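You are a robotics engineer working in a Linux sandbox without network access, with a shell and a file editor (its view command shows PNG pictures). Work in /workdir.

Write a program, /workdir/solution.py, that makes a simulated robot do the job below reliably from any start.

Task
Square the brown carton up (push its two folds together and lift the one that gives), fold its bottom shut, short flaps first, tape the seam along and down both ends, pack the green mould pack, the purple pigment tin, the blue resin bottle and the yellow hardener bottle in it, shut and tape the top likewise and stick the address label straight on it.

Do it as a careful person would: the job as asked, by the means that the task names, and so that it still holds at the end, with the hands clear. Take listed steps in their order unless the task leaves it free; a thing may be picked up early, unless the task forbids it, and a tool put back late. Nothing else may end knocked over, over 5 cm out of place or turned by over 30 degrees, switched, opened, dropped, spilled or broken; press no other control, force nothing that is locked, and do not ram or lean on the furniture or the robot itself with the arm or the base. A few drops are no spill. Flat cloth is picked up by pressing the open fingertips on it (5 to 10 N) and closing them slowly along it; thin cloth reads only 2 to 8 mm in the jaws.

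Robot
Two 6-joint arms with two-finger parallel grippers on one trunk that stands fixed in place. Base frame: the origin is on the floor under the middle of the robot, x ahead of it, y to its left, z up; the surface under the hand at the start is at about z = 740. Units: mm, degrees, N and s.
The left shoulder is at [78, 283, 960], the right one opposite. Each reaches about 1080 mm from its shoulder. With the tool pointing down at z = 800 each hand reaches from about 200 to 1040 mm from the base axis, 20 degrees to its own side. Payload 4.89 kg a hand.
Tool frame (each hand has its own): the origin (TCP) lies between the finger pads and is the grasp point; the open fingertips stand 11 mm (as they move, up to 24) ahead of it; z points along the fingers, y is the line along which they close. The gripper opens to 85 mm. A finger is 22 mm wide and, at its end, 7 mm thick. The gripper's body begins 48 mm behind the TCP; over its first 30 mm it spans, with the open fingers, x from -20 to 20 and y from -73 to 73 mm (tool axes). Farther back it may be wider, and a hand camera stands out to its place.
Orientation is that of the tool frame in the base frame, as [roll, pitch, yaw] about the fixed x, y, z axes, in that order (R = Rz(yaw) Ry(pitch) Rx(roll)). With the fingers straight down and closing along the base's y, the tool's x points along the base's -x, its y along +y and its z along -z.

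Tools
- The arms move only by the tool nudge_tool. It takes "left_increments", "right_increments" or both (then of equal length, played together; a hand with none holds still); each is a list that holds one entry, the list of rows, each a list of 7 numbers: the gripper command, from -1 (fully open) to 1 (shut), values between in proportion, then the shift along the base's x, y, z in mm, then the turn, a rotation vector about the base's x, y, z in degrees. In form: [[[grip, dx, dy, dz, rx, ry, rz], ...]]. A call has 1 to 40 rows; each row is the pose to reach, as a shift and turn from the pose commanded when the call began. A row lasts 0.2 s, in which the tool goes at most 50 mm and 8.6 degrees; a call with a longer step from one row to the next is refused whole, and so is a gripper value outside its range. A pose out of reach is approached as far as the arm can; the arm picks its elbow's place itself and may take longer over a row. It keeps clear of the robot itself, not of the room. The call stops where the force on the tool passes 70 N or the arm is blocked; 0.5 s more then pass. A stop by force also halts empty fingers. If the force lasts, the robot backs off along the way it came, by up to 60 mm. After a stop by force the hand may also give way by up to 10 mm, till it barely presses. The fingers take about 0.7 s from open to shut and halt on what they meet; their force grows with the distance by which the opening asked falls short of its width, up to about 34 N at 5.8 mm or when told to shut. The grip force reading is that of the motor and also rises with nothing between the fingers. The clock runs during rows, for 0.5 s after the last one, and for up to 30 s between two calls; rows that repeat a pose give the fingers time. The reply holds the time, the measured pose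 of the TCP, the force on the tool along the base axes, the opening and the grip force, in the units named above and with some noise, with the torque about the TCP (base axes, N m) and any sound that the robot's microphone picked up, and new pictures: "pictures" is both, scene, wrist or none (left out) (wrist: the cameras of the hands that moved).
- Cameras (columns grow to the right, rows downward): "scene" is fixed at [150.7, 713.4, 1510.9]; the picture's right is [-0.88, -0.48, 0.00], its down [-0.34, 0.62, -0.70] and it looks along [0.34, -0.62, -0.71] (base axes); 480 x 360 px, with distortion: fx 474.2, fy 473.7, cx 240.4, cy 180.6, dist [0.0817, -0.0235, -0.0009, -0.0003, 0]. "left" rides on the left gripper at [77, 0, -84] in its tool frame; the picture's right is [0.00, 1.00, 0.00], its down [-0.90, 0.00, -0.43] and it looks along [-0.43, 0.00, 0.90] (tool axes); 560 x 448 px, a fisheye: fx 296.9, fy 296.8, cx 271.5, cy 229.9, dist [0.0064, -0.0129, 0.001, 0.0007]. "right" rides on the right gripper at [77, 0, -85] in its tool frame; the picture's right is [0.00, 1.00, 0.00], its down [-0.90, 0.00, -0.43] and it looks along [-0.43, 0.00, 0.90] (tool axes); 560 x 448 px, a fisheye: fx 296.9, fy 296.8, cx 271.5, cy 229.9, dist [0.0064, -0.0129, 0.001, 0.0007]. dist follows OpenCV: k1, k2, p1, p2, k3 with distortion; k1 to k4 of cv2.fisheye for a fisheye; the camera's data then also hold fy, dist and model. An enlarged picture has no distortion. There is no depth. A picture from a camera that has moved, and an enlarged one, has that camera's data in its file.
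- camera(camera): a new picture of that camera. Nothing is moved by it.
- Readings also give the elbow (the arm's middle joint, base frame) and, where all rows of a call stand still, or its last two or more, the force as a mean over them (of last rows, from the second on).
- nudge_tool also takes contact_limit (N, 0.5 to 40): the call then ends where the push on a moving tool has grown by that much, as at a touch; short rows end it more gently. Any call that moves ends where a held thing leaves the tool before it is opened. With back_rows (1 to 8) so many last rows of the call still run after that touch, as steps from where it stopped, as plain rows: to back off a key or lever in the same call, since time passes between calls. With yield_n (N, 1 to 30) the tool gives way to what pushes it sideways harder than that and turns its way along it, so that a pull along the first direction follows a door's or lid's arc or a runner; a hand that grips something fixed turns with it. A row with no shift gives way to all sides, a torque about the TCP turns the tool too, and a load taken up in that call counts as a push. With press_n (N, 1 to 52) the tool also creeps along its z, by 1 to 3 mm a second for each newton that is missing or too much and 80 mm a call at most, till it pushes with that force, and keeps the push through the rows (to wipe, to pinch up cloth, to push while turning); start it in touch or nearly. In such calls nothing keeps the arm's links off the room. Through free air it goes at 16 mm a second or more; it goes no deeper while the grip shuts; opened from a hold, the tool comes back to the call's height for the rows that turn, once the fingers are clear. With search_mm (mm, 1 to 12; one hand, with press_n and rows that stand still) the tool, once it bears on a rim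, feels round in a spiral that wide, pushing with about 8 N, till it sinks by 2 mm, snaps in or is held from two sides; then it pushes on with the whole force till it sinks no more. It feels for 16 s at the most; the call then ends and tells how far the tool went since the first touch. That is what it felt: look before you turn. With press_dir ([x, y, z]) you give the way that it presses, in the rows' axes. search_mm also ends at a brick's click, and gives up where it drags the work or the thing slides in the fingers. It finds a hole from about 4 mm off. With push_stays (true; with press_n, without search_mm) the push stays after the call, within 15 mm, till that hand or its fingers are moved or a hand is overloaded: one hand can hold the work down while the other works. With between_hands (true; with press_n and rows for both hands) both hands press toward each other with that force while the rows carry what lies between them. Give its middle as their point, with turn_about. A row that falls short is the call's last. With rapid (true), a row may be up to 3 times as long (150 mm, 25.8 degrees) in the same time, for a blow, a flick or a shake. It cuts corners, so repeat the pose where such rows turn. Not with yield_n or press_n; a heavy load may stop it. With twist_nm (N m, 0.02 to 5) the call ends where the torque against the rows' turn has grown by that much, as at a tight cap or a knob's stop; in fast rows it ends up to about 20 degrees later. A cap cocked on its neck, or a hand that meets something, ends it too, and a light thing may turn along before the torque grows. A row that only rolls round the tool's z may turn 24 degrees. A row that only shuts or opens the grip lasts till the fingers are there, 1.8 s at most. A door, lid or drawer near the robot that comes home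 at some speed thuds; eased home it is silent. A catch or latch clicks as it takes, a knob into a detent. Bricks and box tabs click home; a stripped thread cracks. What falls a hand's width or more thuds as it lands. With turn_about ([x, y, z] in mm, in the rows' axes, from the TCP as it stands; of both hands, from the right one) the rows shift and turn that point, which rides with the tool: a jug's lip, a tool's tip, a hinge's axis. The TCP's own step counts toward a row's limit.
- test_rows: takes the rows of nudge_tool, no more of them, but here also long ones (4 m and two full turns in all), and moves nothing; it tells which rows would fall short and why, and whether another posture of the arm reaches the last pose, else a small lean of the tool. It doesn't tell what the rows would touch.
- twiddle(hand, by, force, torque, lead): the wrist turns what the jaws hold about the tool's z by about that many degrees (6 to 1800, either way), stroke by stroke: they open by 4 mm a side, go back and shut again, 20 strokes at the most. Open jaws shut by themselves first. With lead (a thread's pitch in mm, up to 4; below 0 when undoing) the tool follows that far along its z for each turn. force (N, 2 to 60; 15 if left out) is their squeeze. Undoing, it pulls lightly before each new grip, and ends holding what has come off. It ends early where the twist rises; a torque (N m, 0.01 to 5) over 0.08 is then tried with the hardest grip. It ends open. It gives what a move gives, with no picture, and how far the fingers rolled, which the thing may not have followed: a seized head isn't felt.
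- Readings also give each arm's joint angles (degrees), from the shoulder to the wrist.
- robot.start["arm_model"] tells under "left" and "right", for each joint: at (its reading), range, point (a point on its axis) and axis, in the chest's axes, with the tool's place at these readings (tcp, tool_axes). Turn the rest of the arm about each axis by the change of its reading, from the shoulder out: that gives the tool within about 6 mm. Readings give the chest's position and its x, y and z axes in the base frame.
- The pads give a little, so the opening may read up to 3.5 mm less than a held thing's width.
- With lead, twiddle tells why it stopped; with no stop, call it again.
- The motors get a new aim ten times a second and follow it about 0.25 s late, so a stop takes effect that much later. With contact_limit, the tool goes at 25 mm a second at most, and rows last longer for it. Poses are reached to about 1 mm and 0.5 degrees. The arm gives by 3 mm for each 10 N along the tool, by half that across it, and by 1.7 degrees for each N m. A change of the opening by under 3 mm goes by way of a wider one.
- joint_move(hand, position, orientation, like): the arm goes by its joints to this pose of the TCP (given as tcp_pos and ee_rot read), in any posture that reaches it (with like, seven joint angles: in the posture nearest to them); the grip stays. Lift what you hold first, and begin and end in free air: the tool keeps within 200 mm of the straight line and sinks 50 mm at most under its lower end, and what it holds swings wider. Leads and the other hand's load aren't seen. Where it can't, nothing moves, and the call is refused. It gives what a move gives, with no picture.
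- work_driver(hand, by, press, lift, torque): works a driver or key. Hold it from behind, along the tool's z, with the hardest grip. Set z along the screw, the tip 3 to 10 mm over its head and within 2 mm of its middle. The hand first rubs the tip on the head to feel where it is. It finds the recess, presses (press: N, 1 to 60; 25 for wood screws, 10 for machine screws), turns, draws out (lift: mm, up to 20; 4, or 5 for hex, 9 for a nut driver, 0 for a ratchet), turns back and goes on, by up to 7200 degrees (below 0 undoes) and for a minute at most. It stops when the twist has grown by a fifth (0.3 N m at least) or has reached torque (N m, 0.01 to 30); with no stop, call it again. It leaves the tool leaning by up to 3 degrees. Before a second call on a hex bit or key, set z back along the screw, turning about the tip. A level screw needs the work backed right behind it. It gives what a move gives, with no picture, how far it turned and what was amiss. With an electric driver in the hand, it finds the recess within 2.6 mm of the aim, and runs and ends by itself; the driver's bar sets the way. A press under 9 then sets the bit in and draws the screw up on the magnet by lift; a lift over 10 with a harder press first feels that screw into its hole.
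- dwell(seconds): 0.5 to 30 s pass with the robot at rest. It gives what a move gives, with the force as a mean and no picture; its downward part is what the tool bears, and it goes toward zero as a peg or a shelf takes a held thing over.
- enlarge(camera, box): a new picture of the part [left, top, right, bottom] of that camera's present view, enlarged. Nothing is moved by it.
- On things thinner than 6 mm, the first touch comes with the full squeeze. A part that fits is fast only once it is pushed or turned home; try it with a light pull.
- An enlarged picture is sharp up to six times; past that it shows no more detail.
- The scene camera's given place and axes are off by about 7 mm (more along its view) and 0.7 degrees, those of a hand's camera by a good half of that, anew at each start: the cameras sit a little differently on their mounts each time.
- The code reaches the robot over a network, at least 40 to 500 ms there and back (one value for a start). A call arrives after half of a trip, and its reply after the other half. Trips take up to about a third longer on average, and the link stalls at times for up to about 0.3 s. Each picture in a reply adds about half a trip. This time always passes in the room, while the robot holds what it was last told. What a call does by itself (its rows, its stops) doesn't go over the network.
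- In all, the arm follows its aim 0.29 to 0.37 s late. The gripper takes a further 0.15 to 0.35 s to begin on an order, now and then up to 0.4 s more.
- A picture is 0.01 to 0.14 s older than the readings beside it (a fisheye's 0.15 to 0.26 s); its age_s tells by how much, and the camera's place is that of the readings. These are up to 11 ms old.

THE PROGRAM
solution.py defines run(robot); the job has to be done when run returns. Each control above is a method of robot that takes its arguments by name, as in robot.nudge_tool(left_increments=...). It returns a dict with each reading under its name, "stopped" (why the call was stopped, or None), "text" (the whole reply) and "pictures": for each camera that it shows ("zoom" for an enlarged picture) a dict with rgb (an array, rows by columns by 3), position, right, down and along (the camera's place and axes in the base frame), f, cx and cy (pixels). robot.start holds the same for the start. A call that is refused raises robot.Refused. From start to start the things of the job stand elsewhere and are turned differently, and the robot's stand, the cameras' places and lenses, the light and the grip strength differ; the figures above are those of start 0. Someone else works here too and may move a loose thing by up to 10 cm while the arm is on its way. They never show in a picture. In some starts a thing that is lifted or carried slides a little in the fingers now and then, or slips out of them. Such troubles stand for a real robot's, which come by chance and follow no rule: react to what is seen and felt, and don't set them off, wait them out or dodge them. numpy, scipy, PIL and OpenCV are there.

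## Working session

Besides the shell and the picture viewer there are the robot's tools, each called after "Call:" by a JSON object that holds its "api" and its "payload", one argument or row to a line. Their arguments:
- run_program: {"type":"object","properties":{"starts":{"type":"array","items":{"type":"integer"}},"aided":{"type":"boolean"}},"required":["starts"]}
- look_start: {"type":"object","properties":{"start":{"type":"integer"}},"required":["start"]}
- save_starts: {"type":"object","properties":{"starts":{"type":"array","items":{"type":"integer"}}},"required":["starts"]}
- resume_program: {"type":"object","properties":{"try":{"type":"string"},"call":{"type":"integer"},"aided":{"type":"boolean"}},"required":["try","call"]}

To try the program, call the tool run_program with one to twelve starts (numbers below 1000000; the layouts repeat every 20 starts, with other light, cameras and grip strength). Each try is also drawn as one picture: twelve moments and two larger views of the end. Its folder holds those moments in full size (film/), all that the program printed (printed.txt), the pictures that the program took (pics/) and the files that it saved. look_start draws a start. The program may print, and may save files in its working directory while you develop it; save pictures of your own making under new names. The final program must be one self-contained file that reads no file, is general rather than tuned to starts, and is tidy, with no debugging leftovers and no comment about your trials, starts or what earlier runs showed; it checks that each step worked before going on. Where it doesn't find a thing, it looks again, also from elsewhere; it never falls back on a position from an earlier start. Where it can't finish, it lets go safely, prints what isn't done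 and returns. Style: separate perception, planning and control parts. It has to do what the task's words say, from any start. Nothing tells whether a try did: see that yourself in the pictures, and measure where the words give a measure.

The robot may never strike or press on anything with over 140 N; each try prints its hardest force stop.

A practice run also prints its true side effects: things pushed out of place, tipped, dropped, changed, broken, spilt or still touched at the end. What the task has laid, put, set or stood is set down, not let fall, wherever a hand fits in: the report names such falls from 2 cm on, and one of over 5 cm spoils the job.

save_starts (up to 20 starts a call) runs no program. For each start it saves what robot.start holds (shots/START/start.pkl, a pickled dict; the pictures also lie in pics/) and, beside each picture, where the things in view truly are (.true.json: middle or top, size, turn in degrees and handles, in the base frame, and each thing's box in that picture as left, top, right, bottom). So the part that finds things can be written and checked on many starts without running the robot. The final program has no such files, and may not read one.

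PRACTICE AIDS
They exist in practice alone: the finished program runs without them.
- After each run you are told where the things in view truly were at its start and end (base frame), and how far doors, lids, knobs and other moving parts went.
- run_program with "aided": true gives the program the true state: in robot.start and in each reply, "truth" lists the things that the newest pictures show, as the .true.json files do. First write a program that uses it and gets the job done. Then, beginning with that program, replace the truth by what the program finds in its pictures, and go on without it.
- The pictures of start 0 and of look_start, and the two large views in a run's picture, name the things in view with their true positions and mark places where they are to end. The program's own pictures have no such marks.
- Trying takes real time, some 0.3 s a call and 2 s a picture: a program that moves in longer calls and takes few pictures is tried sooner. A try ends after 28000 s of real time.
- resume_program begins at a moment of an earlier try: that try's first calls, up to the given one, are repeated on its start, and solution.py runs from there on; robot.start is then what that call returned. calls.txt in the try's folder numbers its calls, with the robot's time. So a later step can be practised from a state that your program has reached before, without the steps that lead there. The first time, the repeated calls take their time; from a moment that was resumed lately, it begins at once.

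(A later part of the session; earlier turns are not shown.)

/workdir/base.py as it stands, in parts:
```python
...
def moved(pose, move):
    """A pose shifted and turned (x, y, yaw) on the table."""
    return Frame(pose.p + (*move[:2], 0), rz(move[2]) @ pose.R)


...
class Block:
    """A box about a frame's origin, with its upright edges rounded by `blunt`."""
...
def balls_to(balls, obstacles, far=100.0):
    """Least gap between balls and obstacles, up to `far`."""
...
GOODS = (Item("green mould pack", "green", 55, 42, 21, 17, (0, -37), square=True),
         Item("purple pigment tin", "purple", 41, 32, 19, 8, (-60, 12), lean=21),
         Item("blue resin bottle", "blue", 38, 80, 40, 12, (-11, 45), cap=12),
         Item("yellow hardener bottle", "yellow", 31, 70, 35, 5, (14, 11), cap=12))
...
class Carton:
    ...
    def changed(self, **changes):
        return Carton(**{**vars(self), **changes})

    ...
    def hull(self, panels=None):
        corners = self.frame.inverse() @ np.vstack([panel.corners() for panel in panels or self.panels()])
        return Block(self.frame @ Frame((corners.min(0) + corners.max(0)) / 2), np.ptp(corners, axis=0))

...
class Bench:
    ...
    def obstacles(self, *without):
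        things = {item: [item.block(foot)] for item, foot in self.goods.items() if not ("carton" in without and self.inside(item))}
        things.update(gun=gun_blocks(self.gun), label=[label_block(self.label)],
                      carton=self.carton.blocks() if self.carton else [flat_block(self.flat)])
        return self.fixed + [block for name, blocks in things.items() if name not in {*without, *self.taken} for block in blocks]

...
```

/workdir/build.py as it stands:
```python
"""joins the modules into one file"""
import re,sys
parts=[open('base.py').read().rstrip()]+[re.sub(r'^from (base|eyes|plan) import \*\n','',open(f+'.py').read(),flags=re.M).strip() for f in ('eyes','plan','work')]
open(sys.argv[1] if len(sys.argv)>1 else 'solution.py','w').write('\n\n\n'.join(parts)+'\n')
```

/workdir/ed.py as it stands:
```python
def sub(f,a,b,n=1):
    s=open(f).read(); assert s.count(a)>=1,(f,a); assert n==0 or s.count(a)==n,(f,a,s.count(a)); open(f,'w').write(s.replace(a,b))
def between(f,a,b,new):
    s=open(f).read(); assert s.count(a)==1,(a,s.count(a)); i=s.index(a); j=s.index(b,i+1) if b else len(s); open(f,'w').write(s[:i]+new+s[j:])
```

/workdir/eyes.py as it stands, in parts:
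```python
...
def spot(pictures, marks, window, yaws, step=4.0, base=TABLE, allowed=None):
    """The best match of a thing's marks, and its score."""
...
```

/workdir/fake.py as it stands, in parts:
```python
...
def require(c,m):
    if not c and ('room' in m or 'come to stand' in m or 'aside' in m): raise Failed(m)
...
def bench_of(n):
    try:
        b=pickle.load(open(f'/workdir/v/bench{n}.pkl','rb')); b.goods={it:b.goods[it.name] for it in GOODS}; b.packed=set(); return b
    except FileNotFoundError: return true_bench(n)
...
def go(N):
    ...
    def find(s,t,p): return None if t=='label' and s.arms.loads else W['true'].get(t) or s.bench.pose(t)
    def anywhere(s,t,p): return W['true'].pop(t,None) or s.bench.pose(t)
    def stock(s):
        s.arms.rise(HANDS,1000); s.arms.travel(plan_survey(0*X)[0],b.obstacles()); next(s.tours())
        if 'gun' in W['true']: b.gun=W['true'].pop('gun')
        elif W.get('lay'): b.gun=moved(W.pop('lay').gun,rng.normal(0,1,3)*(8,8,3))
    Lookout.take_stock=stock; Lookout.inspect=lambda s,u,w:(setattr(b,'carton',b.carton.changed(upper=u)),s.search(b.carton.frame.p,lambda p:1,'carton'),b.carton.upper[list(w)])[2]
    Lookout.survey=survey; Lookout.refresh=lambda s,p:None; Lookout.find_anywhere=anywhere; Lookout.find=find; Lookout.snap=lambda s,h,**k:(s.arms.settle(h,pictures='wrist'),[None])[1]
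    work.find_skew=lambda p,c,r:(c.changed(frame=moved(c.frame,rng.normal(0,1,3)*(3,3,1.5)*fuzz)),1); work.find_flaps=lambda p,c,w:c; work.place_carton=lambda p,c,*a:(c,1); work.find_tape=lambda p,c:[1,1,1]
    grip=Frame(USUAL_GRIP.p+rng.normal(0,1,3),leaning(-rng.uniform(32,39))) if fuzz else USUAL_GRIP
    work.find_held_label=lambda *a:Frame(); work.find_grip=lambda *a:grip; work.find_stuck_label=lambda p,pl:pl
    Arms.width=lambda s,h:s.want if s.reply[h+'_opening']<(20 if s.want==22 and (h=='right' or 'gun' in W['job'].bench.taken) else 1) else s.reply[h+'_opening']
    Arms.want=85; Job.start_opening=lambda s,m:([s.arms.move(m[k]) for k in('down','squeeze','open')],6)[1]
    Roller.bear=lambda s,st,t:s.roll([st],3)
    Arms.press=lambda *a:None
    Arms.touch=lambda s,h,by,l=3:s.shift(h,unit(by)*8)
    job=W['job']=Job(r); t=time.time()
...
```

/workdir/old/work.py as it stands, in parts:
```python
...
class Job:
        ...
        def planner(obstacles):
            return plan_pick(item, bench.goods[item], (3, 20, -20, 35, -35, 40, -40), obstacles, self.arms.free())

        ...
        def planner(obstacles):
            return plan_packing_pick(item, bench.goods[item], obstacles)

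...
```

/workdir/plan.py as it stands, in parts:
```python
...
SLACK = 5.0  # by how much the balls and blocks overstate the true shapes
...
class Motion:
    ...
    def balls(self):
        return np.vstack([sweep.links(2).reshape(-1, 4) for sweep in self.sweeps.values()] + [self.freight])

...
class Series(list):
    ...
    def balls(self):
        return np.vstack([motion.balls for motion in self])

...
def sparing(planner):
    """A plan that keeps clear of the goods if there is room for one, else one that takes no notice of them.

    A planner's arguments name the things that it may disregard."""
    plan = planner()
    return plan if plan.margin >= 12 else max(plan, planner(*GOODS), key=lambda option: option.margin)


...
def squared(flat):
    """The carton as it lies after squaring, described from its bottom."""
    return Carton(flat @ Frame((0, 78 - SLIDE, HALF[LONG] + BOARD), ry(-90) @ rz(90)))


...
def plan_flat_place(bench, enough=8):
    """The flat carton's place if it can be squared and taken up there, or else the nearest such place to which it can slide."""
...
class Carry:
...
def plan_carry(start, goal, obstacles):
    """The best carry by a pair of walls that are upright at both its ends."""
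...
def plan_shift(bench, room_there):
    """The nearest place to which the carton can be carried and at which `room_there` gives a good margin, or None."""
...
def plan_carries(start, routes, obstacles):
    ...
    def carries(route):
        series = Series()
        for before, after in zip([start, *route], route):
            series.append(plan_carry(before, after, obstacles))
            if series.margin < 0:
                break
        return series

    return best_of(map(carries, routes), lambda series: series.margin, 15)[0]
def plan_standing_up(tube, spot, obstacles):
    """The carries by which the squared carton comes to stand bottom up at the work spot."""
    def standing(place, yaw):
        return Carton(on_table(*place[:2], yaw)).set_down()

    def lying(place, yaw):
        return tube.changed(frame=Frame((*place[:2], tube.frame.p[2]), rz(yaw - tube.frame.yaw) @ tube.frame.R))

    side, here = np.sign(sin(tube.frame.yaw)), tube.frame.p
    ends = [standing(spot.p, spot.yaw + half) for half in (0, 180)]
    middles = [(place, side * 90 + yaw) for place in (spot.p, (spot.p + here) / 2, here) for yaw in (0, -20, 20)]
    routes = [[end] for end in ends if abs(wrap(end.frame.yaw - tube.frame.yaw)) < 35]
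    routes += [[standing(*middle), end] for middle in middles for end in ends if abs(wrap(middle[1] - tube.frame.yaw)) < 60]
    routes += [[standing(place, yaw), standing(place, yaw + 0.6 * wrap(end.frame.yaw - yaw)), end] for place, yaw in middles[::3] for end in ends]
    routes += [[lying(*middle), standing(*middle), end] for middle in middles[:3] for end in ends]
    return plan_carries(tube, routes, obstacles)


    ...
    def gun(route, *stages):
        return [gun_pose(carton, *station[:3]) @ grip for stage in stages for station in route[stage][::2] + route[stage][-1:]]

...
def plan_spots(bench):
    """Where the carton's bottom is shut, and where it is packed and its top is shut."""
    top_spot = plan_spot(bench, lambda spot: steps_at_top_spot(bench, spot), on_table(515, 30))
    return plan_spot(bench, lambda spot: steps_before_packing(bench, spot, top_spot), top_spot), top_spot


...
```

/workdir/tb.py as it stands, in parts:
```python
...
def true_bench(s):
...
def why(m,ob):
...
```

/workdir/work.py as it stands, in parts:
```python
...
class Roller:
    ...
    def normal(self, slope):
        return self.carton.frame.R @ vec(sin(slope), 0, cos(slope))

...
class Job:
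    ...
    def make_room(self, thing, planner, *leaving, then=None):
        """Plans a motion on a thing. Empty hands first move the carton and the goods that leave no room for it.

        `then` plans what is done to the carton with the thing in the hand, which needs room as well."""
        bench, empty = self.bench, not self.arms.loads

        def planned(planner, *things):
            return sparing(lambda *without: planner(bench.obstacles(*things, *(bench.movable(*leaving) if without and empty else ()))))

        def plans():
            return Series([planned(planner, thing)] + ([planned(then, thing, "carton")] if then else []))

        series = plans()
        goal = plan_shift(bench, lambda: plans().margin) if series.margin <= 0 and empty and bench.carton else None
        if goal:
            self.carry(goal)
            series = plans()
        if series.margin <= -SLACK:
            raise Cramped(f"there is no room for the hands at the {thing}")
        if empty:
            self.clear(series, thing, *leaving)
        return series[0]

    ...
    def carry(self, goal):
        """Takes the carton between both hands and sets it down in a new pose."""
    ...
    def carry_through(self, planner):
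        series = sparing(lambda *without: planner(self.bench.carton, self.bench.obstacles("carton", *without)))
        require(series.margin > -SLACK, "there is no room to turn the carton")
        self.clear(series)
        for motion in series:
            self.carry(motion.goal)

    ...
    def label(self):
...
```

```bash
cd /workdir && export OMP_NUM_THREADS=1 && cat > t1.py <<'E'
from tb import *
from fake import bench_of
for b in (bench_of(15),true_bench(15)):
    print('flat',b.flat.p,b.flat.yaw,'gun',b.gun.p,'label',b.label.p,{i.colour:f.p[:2] for i,f in b.goods.items()})
    print([(o.frame.p.round(),(2*o.half).round()) if hasattr(o,'half') else 'clutter' for o in b.fixed])
    t=time.time(); bs,ts=plan_spots(b); print(bs.p,bs.yaw,time.time()-t)
    ob=b.obstacles('carton',*GOODS)
    pl=plan_flat_place(b); print('place',pl.p,pl.yaw,squared(pl).frame.p,squared(pl).frame.yaw)
    for dx,dy,a in [(0,0,0),(10,0,0),(0,-10,0),(0,-20,0),(20,-20,0),(0,0,10),(0,0,-10)]:
        tube=squared(pl); tube=tube.changed(frame=moved(tube.frame,(dx,dy,a)))
        t=time.time(); s=plan_standing_up(tube,bs,ob); print(dx,dy,a,tube.frame.p,'%.0f'%tube.frame.yaw,[round(m.margin) for m in s],'%.1fs'%(time.time()-t), why(s[-1],ob))
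E
python3 t1.py; ls runs/066_start115/pics | tr '\n' ' '
```

```text
flat [560.2  60.2 740. ] 27.8792262351065 gun [543.8 326.  769. ] label [ 566.2 -152.5  740. ] {'green': array([ 481.5, -158.8]), 'purple': array([347.2, -49. ]), 'blue': array([733.8, -64. ]), 'yellow': array([ 319.2, -135.5])}
['clutter', (array([ 646., -159.,  777.]), array([140.,  72.,  74.])), (array([ 666., -161.,  808.]), array([100.,  72., 136.])), (array([ 825., -491.,  872.]), array([ 14., 424., 330.])), (array([1026., -491., 1240.]), array([ 200., 3000., 1000.])), (array([880.,  54., 872.]), array([ 14., 424., 330.])), (array([1081.,   54., 1240.]), array([ 200., 3000., 1000.]))]
[515.  30. 740.] 0.0 0.7800965309143066
place [530.2  90.2 740. ] 51.8792262351065 [567.2  61.2 808.5] 141.87922623510653
0 0 0 [567.2  61.2 808.5] 142 [8, 19, 34] 0.6s l lim99(j2@3/20) self239 fore128 trunk60 table148 | r lim168(j5@0/20) self433 fore131 trunk60 table148 | mutual134 | ob 34 [100.  54.   6.] ball [512. -82. 815.   6.]
10 0 0 [577.2  61.2 808.5] 142 [8, 19, 34] 0.6s l lim99(j2@3/20) self239 fore128 trunk60 table148 | r lim168(j5@0/20) self433 fore131 trunk60 table148 | mutual134 | ob 34 [100.  54.   6.] ball [512. -82. 815.   6.]
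0 -10 0 [567.2  51.2 808.5] 142 [0, 7, 21] 0.5s l lim113(j2@8/20) self268 fore108 trunk60 table148 | r lim101(j5@0/20) self433 fore123 trunk60 table148 | mutual103 | ob 36 [100.  72. 136.] ball [ 626. -140.  933.   21.]
0 -20 0 [567.2  41.2 808.5] 142 [0, 7, 21] 0.5s l lim113(j2@8/20) self268 fore108 trunk60 table148 | r lim101(j5@0/20) self433 fore123 trunk60 table148 | mutual103 | ob 36 [100.  72. 136.] ball [ 626. -140.  933.   21.]
20 -20 0 [587.2  41.2 808.5] 142 [0, 7, 21] 0.5s l lim113(j2@8/20) self268 fore108 trunk60 table148 | r lim101(j5@0/20) self433 fore123 trunk60 table148 | mutual103 | ob 36 [100.  72. 136.] ball [ 626. -140.  933.   21.]
0 0 10 [567.2  61.2 808.5] 152 [17, 19, 34] 0.7s l lim99(j2@3/20) self239 fore128 trunk60 table148 | r lim168(j5@0/20) self433 fore131 trunk60 table148 | mutual134 | ob 34 [100.  54.   6.] ball [512. -82. 815.   6.]
0 0 -10 [567.2  61.2 808.5] 132 [0, 7, 21] 0.5s l lim113(j2@8/20) self268 fore108 trunk60 table148 | r lim101(j5@0/20) self433 fore123 trunk60 table148 | mutual103 | ob 36 [100.  72. 136.] ball [ 626. -140.  933.   21.]
flat [559.8  60.4 740. ] 28.0 gun [544. 325. 769.] label [ 567. -153.  740.] {'green': array([ 482., -159.]), 'purple': array([347., -49.]), 'blue': array([735., -64.]), 'yellow': array([ 319., -136.])}
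[(array([ 647., -160.,  777.]), array([140.,  72.,  74.])), (array([ 667., -162.,  808.]), array([100.,  72., 136.])), (array([ 535., -258.,  767.]), array([57., 57., 54.])), (array([ 632., -288.,  771.]), array([94., 94., 62.])), (array([ 457., -303.,  763.]), array([58., 57., 46.])), (array([ 382., -243.,  754.]), array([36., 36., 28.])), (array([ 372., -323.,  757.]), array([37., 37., 34.])), (array([ 377., -406.,  773.]), array([32., 32., 66.])), (array([ 532., -488.,  753.]), array([240., 170.,  27.])), (array([ 827., -488.,  872.]), array([ 14., 424., 330.])), (array([1028., -488., 1240.]), array([ 200., 3000., 1000.])), (array([881.,  52., 872.]), array([ 14., 424., 330.])), (array([1082.,   52., 1240.]), array([ 200., 3000., 1000.]))]
[515.  30. 740.] 0.0 0.7879083156585693
place [529.8  90.4 740. ] 52.0 [566.9  61.4 808.5] 142.00000000000003
0 0 0 [566.9  61.4 808.5] 142 [9, 10, 21] 0.6s l lim113(j2@8/20) self268 fore108 trunk60 table148 | r lim101(j5@0/20) self433 fore123 trunk60 table148 | mutual103 | ob 36 [100.  72. 136.] ball [ 626. -140.  933.   21.]
10 0 0 [576.9  61.4 808.5] 142 [10, 10, 21] 0.6s l lim113(j2@8/20) self268 fore108 trunk60 table148 | r lim101(j5@0/20) self433 fore123 trunk60 table148 | mutual103 | ob 36 [100.  72. 136.] ball [ 626. -140.  933.   21.]
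0 -10 0 [566.9  51.4 808.5] 142 [1, 10, 21] 0.5s l lim113(j2@8/20) self268 fore108 trunk60 table148 | r lim101(j5@0/20) self433 fore123 trunk60 table148 | mutual103 | ob 36 [100.  72. 136.] ball [ 626. -140.  933.   21.]
0 -20 0 [566.9  41.4 808.5] 142 [1, 10, 21] 0.4s l lim113(j2@8/20) self268 fore108 trunk60 table148 | r lim101(j5@0/20) self433 fore123 trunk60 table148 | mutual103 | ob 36 [100.  72. 136.] ball [ 626. -140.  933.   21.]
20 -20 0 [586.9  41.4 808.5] 142 [1, 10, 21] 0.4s l lim113(j2@8/20) self268 fore108 trunk60 table148 | r lim101(j5@0/20) self433 fore123 trunk60 table148 | mutual103 | ob 36 [100.  72. 136.] ball [ 626. -140.  933.   21.]
0 0 10 [566.9  61.4 808.5] 152 [18, 19, 35] 0.6s l lim99(j2@3/20) self239 fore128 trunk60 table148 | r lim168(j5@0/20) self433 fore131 trunk60 table148 | mutual134 | ob 35 [100.  54.   6.] ball [512. -82. 815.   6.]
0 0 -10 [566.9  61.4 808.5] 132 [1, 10, 21] 0.4s l lim113(j2@8/20) self268 fore108 trunk60 table148 | r lim101(j5@0/20) self433 fore123 trunk60 table148 | mutual103 | ob 36 [100.  72. 136.] ball [ 626. -140.  933.   21.]
000_left.json 000_left.png 000_right.json 000_right.png 000_scene.json 000_scene.png 003_left.json 003_left.png 003_right.json 003_right.png 006_left.json 006_left.png 006_right.json 006_right.png 009_left.json 009_left.png 009_right.json 009_right.png 011_left.json 011_left.png 011_right.json 011_right.png 014_left.json 014_left.png 014_right.json 014_right.png 017_left.json 017_left.png 017_right.json 017_right.png 020_right.json 020_right.png 022_right.json 022_right.png 035_right.json 035_right.png 038_left.json 038_left.png 049_left.json 049_left.png 049_right.json 049_right.png 052_left.json 052_left.png 052_right.json 052_right.png 068_left.json 068_left.png 068_right.json 068_right.png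 
```

View /workdir/runs/066_start115/film.png

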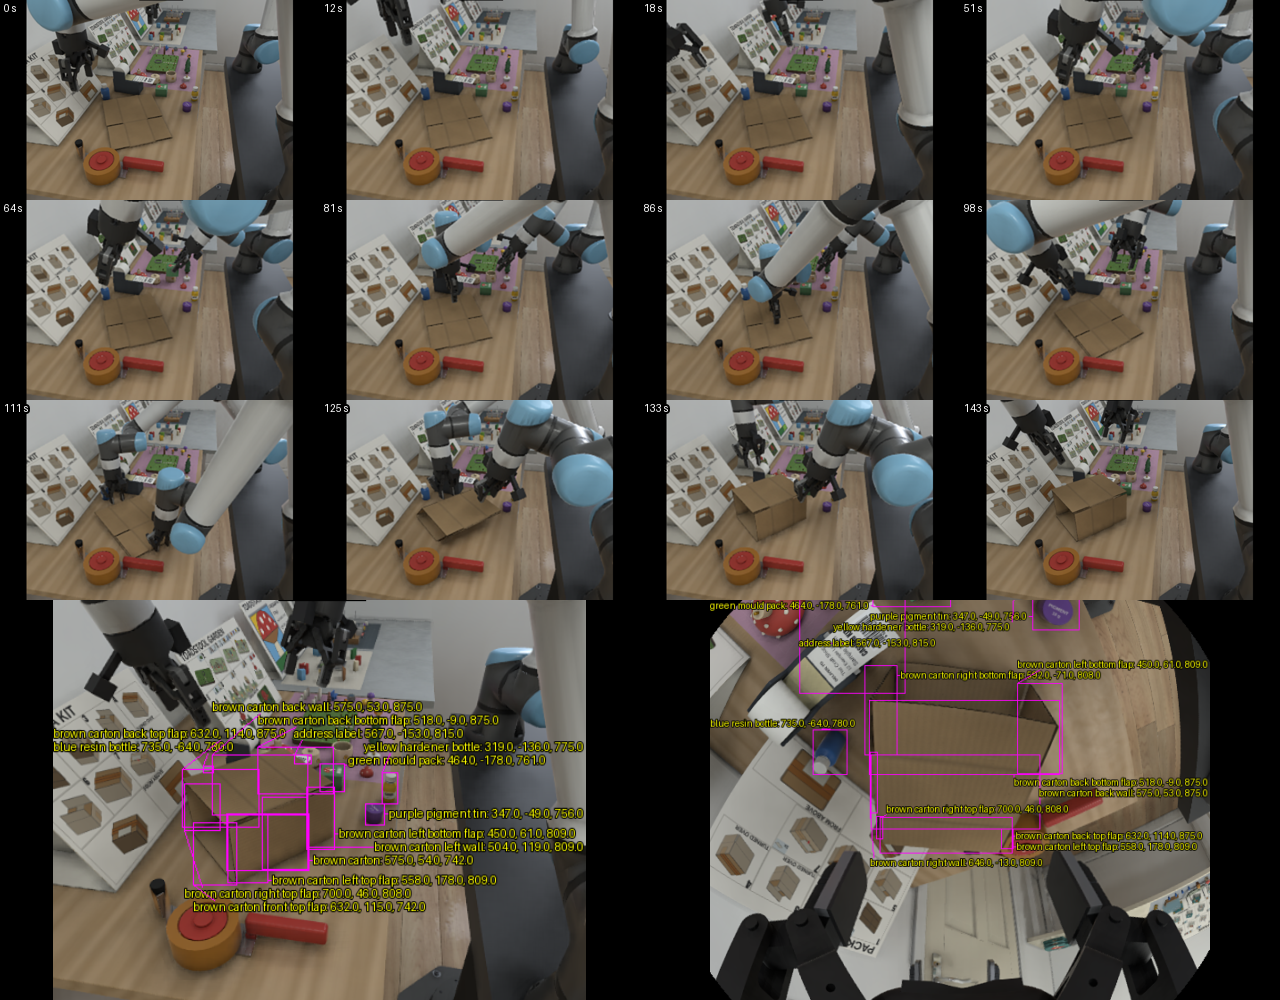

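```bash
cd /workdir && export OMP_NUM_THREADS=1 && cat > t1.py <<'E'
from tb import *
from fake import bench_of
b=bench_of(15)
bs,ts=plan_spots(b)
ob=b.obstacles('carton',*GOODS)
pl=plan_flat_place(b)
for x,y,a in [(567,61,142),(575,54,137),(580,50,135)]:
    tube=squared(pl); tube=tube.changed(frame=moved(tube.frame,(x-tube.frame.p[0],y-tube.frame.p[1],a-tube.frame.yaw)))
    s=plan_standing_up(tube,bs,ob); print(tube.frame.p,'%.0f'%tube.frame.yaw,[round(m.margin) for m in s])
    for m in s: print('   ',m.goal.frame.p,'%.0f'%m.goal.frame.yaw,why(m,ob))
    m=plan_carry(tube,tube,ob); print('  same',m.margin,why(m,ob))
    print('  hull',balls_to(tube.hull().balls(),ob))
E
python3 t1.py; grep -n "def gauge" -A25 work.py; sed -n 680,903p work.py | grep -n "plan_drag\|plan_shift\|def " 
```

```text
[567.   61.  808.5] 142 [8, 19, 34]
    [515.   30.  808.5] 70 l lim86(j2@1/24) self215 fore74 trunk60 table97 | r lim89(j2@21/24) self222 fore97 trunk60 table97 | mutual194 | ob 8 [100.  72. 136.] ball [652. -98. 883.  19.]
    [515.  30. 856.] 70 l lim98(j2@2/22) self248 fore138 trunk60 table83 | r lim68(j2@0/22) self196 fore60 trunk33 table82 | mutual194 | ob 19 [100.  54.   6.] ball [ 514. -121.  852.   15.]
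    [515.  30. 856.] 0 l lim99(j2@3/20) self239 fore128 trunk60 table148 | r lim168(j5@0/20) self433 fore131 trunk60 table148 | mutual134 | ob 34 [100.  54.   6.] ball [512. -82. 815.   6.]
  same 16.926151896371568 l lim92(j2@3/20) self218 fore147 trunk60 table98 | r lim95(j2@19/20) self491 fore132 trunk60 table98 | mutual194 | ob 29 [140.  72.  74.] ball [572. -83. 810.   6.]
  hull 31.96048566472262
[575.   54.  808.5] 137 [0, 7, 21]
    [515.   30.  808.5] 90 l lim110(j2@3/24) self257 fore146 trunk60 table98 | r lim144(j2@0/24) self449 fore135 trunk60 table98 | mutual194 | ob 0 [100.  54.   6.] ball [ 563. -112.  827.   15.]
    [515.  30. 856.] 90 l lim37(j2@0/20) self130 fore155 trunk51 table37 | r lim63(j2@0/20) self167 fore146 trunk57 table32 | mutual195 | ob 7 [100.  72. 136.] ball [ 591. -140.  873.   19.]
    [515.  30. 856.] 0 l lim113(j2@8/20) self268 fore108 trunk60 table148 | r lim101(j5@0/20) self433 fore123 trunk60 table148 | mutual103 | ob 36 [100.  72. 136.] ball [ 626. -140.  933.   21.]
  same 24.181173449161545 l lim110(j2@16/20) self257 fore146 trunk60 table98 | r lim129(j2@19/20) self491 fore134 trunk60 table98 | mutual194 | ob 24 [140.  72.  74.] ball [568. -90. 802.   6.]
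  hull 26.24773927715688
[580.   50.  808.5] 135 [0, 7, 21]
    [515.   30.  808.5] 90 l lim120(j2@3/24) self274 fore146 trunk60 table98 | r lim153(j2@0/24) self449 fore135 trunk60 table98 | mutual194 | ob 0 [100.  54.   6.] ball [ 563. -112.  827.   15.]
    [515.  30. 856.] 90 l lim37(j2@0/20) self130 fore155 trunk51 table37 | r lim63(j2@0/20) self167 fore146 trunk57 table32 | mutual195 | ob 7 [100.  72. 136.] ball [ 591. -140.  873.   19.]
    [515.  30. 856.] 0 l lim113(j2@8/20) self268 fore108 trunk60 table148 | r lim101(j5@0/20) self433 fore123 trunk60 table148 | mutual103 | ob 36 [100.  72. 136.] ball [ 626. -140.  933.   21.]
  same 20.840551615245985 l lim120(j2@3/20) self274 fore146 trunk60 table98 | r lim139(j2@19/20) self491 fore135 trunk60 table98 | mutual194 | ob 21 [140.  72.  74.] ball [568. -93. 810.   6.]
  hull 22.6963549688637
347:    def gauge(self, carton):
348-        """Finds the carton that has just been let go in about some pose, and how far from square it is."""
349-        def find(pictures):
350-            found, score = find_skew(pictures, carton, 24 if carton.lies else 0)
351-            return found if score >= CARTON_SEEN else None
352-
353-        self.bench.put_carton(carton)
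354-        self.bench.put_carton(self.search(carton.frame.p, find, "carton"))
355-        return abs(self.bench.carton.skew)
356-
357-    def inspect(self, upper, walls):
358-        """Finds the standing carton and the angles of the flaps that were just moved."""
359-        def find(pictures):
360-            carton = self.bench.carton
361-            for _ in range(2):
362-                carton, score = place_carton(pictures, find_flaps(pictures, carton, walls), 15, 6)
363-            return carton if score >= CARTON_SEEN else None
364-
365-        self.bench.carton = self.bench.carton.changed(upper=upper)
366-        self.bench.carton = self.search(self.bench.carton.frame.p, find, "carton")
367-        return self.bench.carton.upper[list(walls)]
368-
369-
370-# ================================================================ control: the job
371-
372-
7:    def lift_gun(self, pick):
17:    def gun_grip(self):
23:    def return_gun(self, pick):
35:    def hold_down(self, hold):
40:    def aim_gun(self):
51:    def lay_strip(self):
80:    def fetch_gun(self, home):
100:    def recover_gun(self, home):
123:    def grasp_gun(self, home):
125:        def grasp():
134:    def tape(self):
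157:    def peel(self):
175:    def hold_label_over_carton(self, roll):
188:    def lay_label(self):
204:    def label(self):
214:def run(robot):
```

```bash
cd /workdir && export OMP_NUM_THREADS=1 && cat > e1.py <<'E'
from ed import *
sub('plan.py','''            if series.margin < 0:
                break
        return series
''','''            if series.margin <= -SLACK:
                break
        return series
''')
sub('plan.py','''    routes += [[lying(*middle), standing(*middle), end] for middle in middles[:3] for end in ends]
''','''    asides = [(np.maximum(spot.p + 50 * way, (400, -np.inf, 0)), yaw) for way in (Y, -Y, X, -X) for _, yaw in middles[:3]]
    routes += [[lying(*middle), standing(*middle), end] for middle in middles + asides for end in ends]
''')
sub('work.py','''        series = sparing(lambda *without: planner(self.bench.carton, self.bench.obstacles("carton", *without)))
        require(series.margin > -SLACK, "there is no room to turn the carton")
''','''        """Makes a series of carries. If there is no room for it, seeks other work spots, and then another place to begin from."""
        bench = self.bench

        def plan():
            return sparing(lambda *without: planner(bench.carton, bench.obstacles("carton", *without)))

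        series = plan()
        if series.margin <= 0:
            with contextlib.suppress(Failed):
                self.bottom_spot, self.top_spot = plan_spots(bench)
            series = plan()
        goal = plan_shift(bench, lambda: plan().margin) if series.margin <= 0 else None
        if goal:
            self.carry(goal)
            series = plan()
        require(series.margin > -SLACK, "there is no room to turn the carton")
''')
E
python3 e1.py; cat > t1.py <<'E'
from tb import *
from fake import bench_of
import sys
rng=np.random.default_rng(0)
for n in map(int,sys.argv[1:]):
    b=bench_of(n); bs,ts=plan_spots(b); pl=plan_flat_place(b); out=[]; t=time.time()
    for k in range(6):
        sh=rng.normal(0,4,3)*(1,1,0)
        ob=[Block(o.frame+sh,2*o.half,o.blunt) if isinstance(o,Block) else o for o in b.obstacles('carton',*GOODS)]
        tube=squared(pl); tube=tube.changed(frame=moved(tube.frame,rng.normal(0,1,3)*(9,9,5)))
        s=plan_standing_up(tube,bs,ob); out.append('/'.join('%.0f'%m.margin for m in s))
    print(n,*out,'%.1fs'%((time.time()-t)/6),flush=True)
E
(python3 t1.py 15 15 0 1 2 3 4 5 6 7 8 > o1.txt &  python3 t1.py 9 10 11 12 13 14 16 17 18 19 > o2.txt; wait); cat o1.txt o2.txt
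```

```text
15 19/28/34 30/27/34 26/25/34 13/25/34 26/29/34 15/27/34 2.0s
15 12/18/35 29/27/29 21/27/34 27/24/34 19/17/36 26/26/34 2.0s
0 34/37/45 29/29/45 17/45 24/28/45 33/34/45 31/35/45 0.7s
1 20/45 35/45 19/45 22/45 35/45 25/45 0.1s
2 45/38/37 31/18/32 45/38/37 32/18/32 45/38/37 45/38/37 0.9s
3 23/30 20/45 21/30 20/30 22/30 18/30 0.1s
4 38/33/45 45/33/45 45/33/45 42/33/45 45/33/45 45/33/45 0.3s
5 30/29 21/29 22/29 31/29 28/29 24/29 0.1s
6 17/28/34 17/28/34 17/40/45 26/30/45 22/26/45 17/28/34 0.6s
7 18/19/29 16/19/28 17/19/28 16/20/31 24/21/31 19/31 1.1s
8 26/45 39/45 40/45/44 16/45 22/45 22/45 0.2s
9 20/33 25/45 17/45 19/33 24/45 20/33 0.3s
10 23/21 15/21 16/21 21/21 16/21 16/21 0.1s
11 45/29 45/29 34/29 43/29 45/29 45/29 0.1s
12 26/21 32/21 21/21 28/21 31/21 26/21 0.1s
13 17/45 22/27 24/45 21/27 20/45 35/27 0.4s
14 22/40 19/37 37/37 24/23/37 29/28/37 31/38 0.5s
16 45/29 45/29 45/29 45/29 45/29 45/29 0.1s
17 21/45 33/45 37/45 44/45 24/45 35/45 0.1s
18 28/34 34/34 33/34 21/34 26/34 22/34 0.1s
19 17/21 19/40 21/41 17/21 19/21 16/21 0.2s
```

```bash
cd /workdir && export OMP_NUM_THREADS=1 && python3 - <<'E'
from ed import *
sub('fake.py',"rng.normal(0,1,3)*(3,3,1.5)*fuzz","rng.normal(0,1,3)*((8,8,4) if c.lies else (3,3,1.5))*fuzz")
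E
(timeout 420 python3 fake.py 15 35 55 75 95 115 20 21 22 23 24 25 26 27 28 29 135 155 > o1.txt & timeout 420 python3 fake.py 3 30 31 32 33 34 36 37 38 39 57 58 59 40 44 48 49 41 > o2.txt; wait); cat o1.txt o2.txt | cut -c1-330
```

```text
15 515,30,0 515,30,0 sim 787 calls 371 cpu 15 gr25 | ca6 ca16 | ca22 ca28 ca34 | ca26 ca45 | gu36 ca38 | ca18 ca23 | ca34 | gr19 | pu14 | bl28 | ye42 | ca26 ca24 | gu45 ca38 | la34 ca23 ca45 |
35 515,30,0 515,30,0 sim 790 calls 375 cpu 12 MOVED(gre [-29.   9.]) gr34 | ca6 ca16 | ca21 ca16 ca26 | ca20 ca45 | gu39 ca38 | ca14 ca22 | ca38 | gr19 | pu11 | bl28 | ye42 | ca24 ca26 | gu45 ca38 | la34 ca25 ca45 |
55 515,30,0 515,30,0 sim 826 calls 389 cpu 17 gr25 | ca6 ca16 | ca22 ca28 ca21 | ca25 ca45 | gu38 ca38 | ca15 ca21 | ca33 | gr16 | MOVED(pur [ 57. -48.]) SHIFT[20. 20.] ca18 pu14 | bl28 | ye45 | ca26 ca25 | gu45 ca38 | la34 ca24 ca45 |
75 515,30,0 515,30,0 sim 797 calls 375 cpu 15 gr25 | ca6 ca16 | ca17 ca19 ca32 | ca26 ca45 | gu33 ca38 | ca21 ca25 | ca33 | gr21 | pu10 | bl28 | MOVED(yel [ 20. -82.]) ye14 | ca26 ca24 | gu45 ca38 | la34 ca19 ca45 |
95 515,30,0 515,30,0 sim 854 calls 403 cpu 20 gr25 | ca6 ca16 | ca20 ca22 ca21 | ca26 ca45 | gu34 ca38 | ca20 ca21 | ca35 | gr23 | MOVED(pur [30. 46.]) SHIFT[40. 20.] pu23 ca23 pu22 | bl28 | ye45 | ca19 ca1 | gu45 ca38 | la34 ca21 ca45 |
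115 515,30,0 515,30,0 sim 794 calls 374 cpu 11 MOVED(gre [-27. -27.]) gr23 | ca6 ca16 | ca25 ca28 ca21 | ca26 ca45 | gu37 ca38 | ca16 ca22 | ca32 | gr21 | pu14 | bl28 | ye40 | ca26 ca23 | gu45 ca38 | la34 ca18 ca45 |
20 415,55,0 465,55,0 sim 828 calls 395 cpu 14 pu15 bl25 ye28 | MOVED(car [45. 28.]) ca42 ca15 | ca21 ca45 | ca26 ca45 | gu39 ca38 | ca23 ca15 | ca35 | gr31 | pu19 | MOVED(blu [64. 30.]) bl22 | ye21 | ca26 ca27 | gu45 ca15 | la34 ca14 ca45 |
21 515,55,30 515,55,0 sim 851 calls 419 cpu 22 gr29 bl25 | ca25 ca25 | ca26 ca45 | ca26 ca45 | gu13 ca14 | ca21 ca20 | ca37 | gr28 SLIP(green up 463,-162) gr38 SLIP(green up 523,43 in) gr8 SLIP(green up 513,33 in) gr8 | MOVED(pur [  1. -74.]) pu10 | bl21 | ye17 | ca26 ca44 | gu45 ca31 | la25 ca21 ca45 |
22 465,55,0 515,55,0 sim 794 calls 381 cpu 8 ye26 MOVED(gre [-33.   5.]) gr23 | ca30 | ca20 ca36 ca45 | ca26 ca45 | gu27 ca38 | ca30 ca20 | ca45 | gr29 | pu29 | bl13 | ye23 | ca26 ca45 | gu27 ca38 | la21 ca24 ca45 |
23 515,5,0 515,30,0 sim 867 calls 401 cpu 16 pu21 | ca30 ca21 | ca21 ca24 | ca23 ca45 | MOVED(gun [  7. -73.]) SHIFTNone CRAMPED(gun) FETCHl22 gu17 gu30 ca22 | ca34 ca5 | ca33 | gr29 | pu22 | bl8 | ye30 | ca26 ca40 | gu24 ca23 | la26 ca17 ca45 |
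24 440,-20,-15 440,30,0 sim 832 calls 399 cpu 23 gr24 ye15 | ca10 | ca22 ca26 ca45 | ca26 ca45 | gu13 ca38 | ca36 ca27 | ca45 | gr14 | MOVED(pur [-26.  45.]) pu37 | bl8 | MOVED(yel [-25. -41.]) ye12 | ca26 ca45 | SHIFT[ 0. 20.] ca26 gu38 ca12 | la20 ca16 ca45 |
25 515,55,0 515,55,0 sim 841 calls 398 cpu 9 MOVED(yel [  5. -46.]) ye20 MOVED(blu [-42.  41.]) bl33 | ca15 | ca25 ca27 | ca24 ca45 | gu21 !fixed-20@lift_gun:706 !fixed-8@lift_gun:707 ca38 !fixed-17@return_gun:721 !fixed-18@return_gun:722 | ca26 ca29 | ca45 | gr16 SLIP(green up 491,-122) gr21 gr25 | pu12 | bl22 | ye18 | ca26 ca4
26 490,30,0 490,30,0 sim 899 calls 425 cpu 26 bl45 gr9 | ca6 ca24 | ca16 ca21 ca18 | ca26 ca45 | gu24 ca13 | ca33 ca26 | ca45 | MOVED(gre [-30.  80.]) gr43 | MOVED(pur [-2. 66.]) pu45 SLIP(purple up 472,43 in) pu1 pu42 | bl22 | ye45 | ca26 ca43 | gu45 ca6 | la16 ca21 ca45 |
27 465,30,0 440,30,0 sim 834 calls 397 cpu 25 gr21 SLIP(green up 241,-203) MOVED(gre [  5. -73.]) gr26 | ca17 | ca24 ca29 ca45 | ca22 ca45 | MOVED(gun [ 35. -45.]) !fixed-8@<genexpr>:135 gu7 ca30 | ca17 ca11 | ca33 | gr11 | pu40 | bl20 | ye30 | ca26 ca40 | gu15 ca13 | la35 ca11 ca45 |
28 415,55,0 490,55,0 sim 777 calls 369 cpu 9 MOVED(blu [ 38. -37.]) bl35 ye35 | ca10 | ca20 ca45 | ca25 ca45 | gu41 ca38 | ca40 ca19 | ca24 | gr29 | pu7 | bl24 | ye23 | ca26 ca31 | gu41 ca38 | la35 ca17 ca45 |
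29 490,80,0 490,30,0 sim 852 calls 412 cpu 29 MOVED(blu [-25.  19.]) bl22 SLIP(blue up 515,33) bl27 MOVED(yel [-52.   2.]) ye21 | ca13 | ca30 ca20 ca38 | ca26 ca45 | gu27 ca38 | ca20 ca19 | ca45 | gr14 | pu45 | bl29 | ye12 | ca22 ca43 | SHIFT[ 0. 20.] ca27 gu45 ca12 | la13 ca23 ca45 |
135 515,30,0 515,30,0 sim 943 calls 445 cpu 19 MOVED(gre [ 36. -23.]) gr-1 !fixed-1@grasp:448 | ca6 ca16 | ca30 ca28 ca22 | ca26 ca45 | gu37 ca38 | ca14 ca23 | ca34 | gr28 | pu18 | bl28 SLIP(blue lies 741,-58) bl12 bl12 SLIP(blue lies 695,-13) bl18 bl15 bl21 | ye45 | ca26 ca24 | gu45 ca38 | la34 ca22 ca45 |
155 515,30,0 515,30,0 sim 804 calls 379 cpu 13 MOVED(gre [-53.  73.]) gr36 | MOVED(car [-30.   4.]) ca13 ca16 | ca22 ca28 ca21 | ca25 ca45 | gu38 ca27 | ca18 ca20 | ca37 | gr23 | pu17 | bl28 | ye45 | ca26 ca26 | gu45 ca38 | la34 ca21 ca45 |
3 515,5,0 515,30,0 sim 762 calls 357 cpu 4 pu21 | ca30 ca21 | ca21 ca24 | ca21 ca45 | gu18 ca21 | ca23 ca19 | ca45 | gr29 | pu22 | bl10 | ye30 | ca26 ca45 | gu45 ca23 | la26 ca23 ca45 |
30 515,30,0 515,30,0 sim 826 calls 391 cpu 10 pu20 bl40 gr19 | ca42 ca26 | ca21 ca23 | ca26 ca45 | gu45 ca38 | ca25 ca17 | ca41 | gr12 | pu21 | bl21 | MOVED(yel [44. 41.]) ye24 | ca26 ca45 | gu45 ca31 | la27 ca20 ca45 |
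31 565,30,15 565,30,0 sim 874 calls 409 cpu 26 gr28 SLIP(green up 708,-201) gr29 MOVED(pur [-16.  47.]) pu45 SLIP(purple up 473,-2) pu45 MOVED(blu [51. 13.]) bl19 | ca28 | ca21 ca29 | ca26 ca45 | gu19 ca22 | ca45 ca40 | ca45 | gr28 | pu22 | bl24 | ye22 | ca20 ca45 | gu26 ca38 | la17 ca25 ca45 |
32 515,30,0 515,30,0 sim 820 calls 388 cpu 9 gr27 ye21 | ca32 ca20 | ca21 ca21 | ca26 ca45 | MOVED(gun [ 30. -15.]) gu45 ca22 | ca37 ca19 | ca45 | gr25 | pu29 | bl16 | ye21 | ca26 ca45 | gu45 ca37 | la40 ca19 ca45 |
33 540,130,15 515,180,15 sim 865 calls 418 cpu 34 gr35 MOVED(pur [25. 22.]) pu25 SLIP(purple up 618,-118) pu8 bl23 ye45 | ca32 ca19 | ca18 ca44 | ca26 ca45 | gu18 ca20 | ca9 ca12 | ca45 | gr11 | pu17 | bl22 SLIP(blue lies 509,218 in) | ye25 | ca17 ca45 | gu19 ca26 | la8 ca44 ca45 |
34 490,105,0 490,80,0 sim 858 calls 413 cpu 31 gr22 pu23 bl36 ye45 | MOVED(car [ 68. -25.]) pu20 ca36 | ca25 ca34 | ca22 ca45 | gu20 ca38 | ca37 ca16 | ca45 | gr21 | pu37 | bl23 | ye20 | ca26 ca45 | gu20 ca38 | la37 ca15 ca45 |
36 565,30,15 565,30,0 sim 720 calls 339 cpu 3 | ca40 | ca38 ca29 | ca26 ca45 | gu25 ca22 | ca44 ca36 | ca45 | MOVED(gre [ 24. -22.]) gr14 | pu21 | bl26 | ye23 | ca26 ca45 | gu45 ca38 | la24 ca20 ca45 |
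37 465,30,0 465,30,0 sim 841 calls 402 cpu 12 ye33 | MOVED(car [-9. 43.]) ca17 ca19 | ca21 ca39 | ca26 ca45 | gu40 ca38 | ca27 ca28 | ca45 | gr25 SLIP(green up 408,-127) gr25 SLIP(green up 392,-154) gr22 gr14 | pu10 | MOVED(blu [ 6. 46.]) bl24 | ye20 | ca26 ca45 | gu45 ca38 | la37 ca12 ca45 |
38 515,80,0 515,130,0 sim 852 calls 403 cpu 9 gr23 MOVED(blu [ -3. -35.]) bl34 | ca25 ca17 | ca22 ca34 | ca12 ca45 | gu14 !fixed-25@lift_gun:706 !fixed-19@lift_gun:707 !fixed-10@lift_gun:708 ca38 !fixed-18@return_gun:721 !fixed-26@return_gun:722 | ca30 ca30 | ca45 | ye27 gr28 | MOVED(pur [18. 43.]) pu25 | bl40 | ye27 SLIP(yellow
39 515,30,0 515,30,0 sim 806 calls 380 cpu 28 gr21 bl30 | ca20 ca21 | ca16 ca24 | ca26 ca45 | gu32 ca38 | ca30 ca17 | ca29 | gr14 | pu45 | MOVED(blu [39. -6.]) bl22 | MOVED(yel [-81.  -9.]) ye14 | ca26 ca40 | gu45 ca38 | la40 ca24 ca45 |
57 465,30,0 465,30,0 sim 817 calls 391 cpu 10 ye33 | ca17 ca19 | ca23 ca36 | ca26 ca45 | gu39 ca38 | ca33 ca28 | ca45 | MOVED(gre [ 41. -17.]) ye19 gr10 SLIP(green up 408,-183) MOVED(gre [-70.  35.]) gr42 | pu11 | bl25 | ye23 | ca20 ca45 | gu45 ca16 | la37 ca17 ca45 |
58 515,80,0 515,130,0 sim 820 calls 389 cpu 9 gr23 bl23 | ca25 ca17 | ca25 ca21 | ca16 ca45 | gu14 !fixed-25@lift_gun:706 !fixed-19@lift_gun:707 !fixed-10@lift_gun:708 ca38 !fixed-18@return_gun:721 !fixed-26@return_gun:722 | ca28 ca30 | ca45 | ye27 gr28 | pu29 | bl38 | MOVED(yel [ 14. -32.]) ye32 | ca19 ca45 | gu32 !fixed-25@lif
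59 515,30,0 515,30,0 sim 806 calls 380 cpu 29 MOVED(gre [41.  2.]) gr23 bl30 | MOVED(car [ 18. -25.]) ca24 ca21 | ca16 ca24 | ca26 ca45 | gu32 ca38 | ca30 ca17 | ca29 | gr16 | pu45 | bl27 | ye20 | ca26 ca40 | gu45 ca38 | la40 ca18 ca45 |
40 415,55,0 465,55,0 sim 811 calls 391 cpu 14 pu15 bl25 ye28 | ca45 ca15 | ca19 ca45 | ca26 ca45 | gu38 ca38 | ca31 ca19 | ca32 | MOVED(gre [-26.  46.]) gr36 | pu19 | bl23 | ye21 | ca26 ca25 | gu45 ca14 | la34 ca15 ca45 |
44 440,-20,-15 440,30,0 sim 826 calls 395 cpu 24 MOVED(gre [ 70. -20.]) gr24 ye15 SLIP(yellow up 520,-212) MOVED(yel [-85. -37.]) ye22 | ca10 | ca28 ca31 ca45 | ca26 ca45 | gu14 ca38 | ca37 ca13 | ca45 | gr19 | pu21 | bl8 | ye28 | ca25 ca45 | gu45 ca19 | la20 ca13 ca45 |
48 415,55,0 490,55,0 sim 1008 calls 484 cpu 17 bl27 ye35 | ca10 | ca34 ca35 ca45 | ca26 ca45 | gu41 ca38 | ca45 ca17 | ca20 | gr31 | pu8 SLIP(purple up 504,-135) pu7 SLIP(purple lies 485,-73) pu11 MOVED(pur [ 10. -33.]) pu21 MOVED(pur [73. -6.]) pu14 | bl20 | ye25 SLIP(yellow lies 608,234) ye21 ye13 ye22 | ca26 ca26 | gu41 ca38 
49 490,80,0 490,30,0 sim 843 calls 403 cpu 32 bl44 SLIP(blue up 566,52) bl45 ye26 SLIP(yellow lies 469,-86) ye33 SLIP(yellow up 498,-60) ye45 | ca13 | ca21 ca45 | ca26 ca45 | gu21 ca38 | ca20 ca20 | ca45 | gr17 | MOVED(pur [51. 31.]) pu26 | bl23 | MOVED(yel [47. 39.]) ye6 | ca26 ca44 | gu45 ca15 | la13 ca19 ca45 |
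41 515,55,30 515,55,0 sim 765 calls 371 cpu 22 gr29 bl25 | ca25 ca25 | ca19 ca45 | ca26 ca45 | gu13 ca7 | ca22 ca20 | ca36 | gr28 | pu20 | bl21 | ye17 | ca26 ca44 | gu45 ca34 | la25 ca23 ca45 |
```

```bash
cd /workdir && export OMP_NUM_THREADS=1 && grep -c FAILED o1.txt o2.txt; grep -n "asides" plan.py; grep -n "def carry_through" -A22 work.py; python3 build.py && cp solution.py good_067.py && mkdir -p bak067 && cp base.py eyes.py plan.py work.py bak067/ && diff good_066.py solution.py; python3 -c "import solution"
```

```text
o1.txt:0
o2.txt:0
408:    asides = [(np.maximum(spot.p + 50 * way, (400, -np.inf, 0)), yaw) for way in (Y, -Y, X, -X) for _, yaw in middles[:3]]
409:    routes += [[lying(*middle), standing(*middle), end] for middle in middles + asides for end in ends]
635:    def carry_through(self, planner):
636-        """Makes a series of carries. If there is no room for it, seeks other work spots, and then another place to begin from."""
637-        bench = self.bench
638-
639-        def plan():
640-            return sparing(lambda *without: planner(bench.carton, bench.obstacles("carton", *without)))
641-
642-        series = plan()
643-        if series.margin <= 0:
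644-            with contextlib.suppress(Failed):
645-                self.bottom_spot, self.top_spot = plan_spots(bench)
646-            series = plan()
647-        goal = plan_shift(bench, lambda: plan().margin) if series.margin <= 0 else None
648-        if goal:
649-            self.carry(goal)
650-            series = plan()
651-        require(series.margin > -SLACK, "there is no room to turn the carton")
652-        self.clear(series)
653-        for motion in series:
654-            self.carry(motion.goal)
655-
656-    def stand_up(self):
657-        self.carry_through(lambda carton, obstacles: plan_standing_up(carton, self.bottom_spot, obstacles))
1594c1594
<             if series.margin < 0:
---
>             if series.margin <= -SLACK:
1615c1615,1616
<     routes += [[lying(*middle), standing(*middle), end] for middle in middles[:3] for end in ends]
---
>     asides = [(np.maximum(spot.p + 50 * way, (400, -np.inf, 0)), yaw) for way in (Y, -Y, X, -X) for _, yaw in middles[:3]]
>     routes += [[lying(*middle), standing(*middle), end] for middle in middles + asides for end in ends]
2751c2752,2766
<         series = sparing(lambda *without: planner(self.bench.carton, self.bench.obstacles("carton", *without)))
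---
>         """Makes a series of carries. If there is no room for it, seeks other work spots, and then another place to begin from."""
>         bench = self.bench
> 
>         def plan():
>             return sparing(lambda *without: planner(bench.carton, bench.obstacles("carton", *without)))
> 
>         series = plan()
>         if series.margin <= 0:
>             with contextlib.suppress(Failed):
>                 self.bottom_spot, self.top_spot = plan_spots(bench)
>             series = plan()
>         goal = plan_shift(bench, lambda: plan().margin) if series.margin <= 0 else None
>         if goal:
>             self.carry(goal)
>             series = plan()
```

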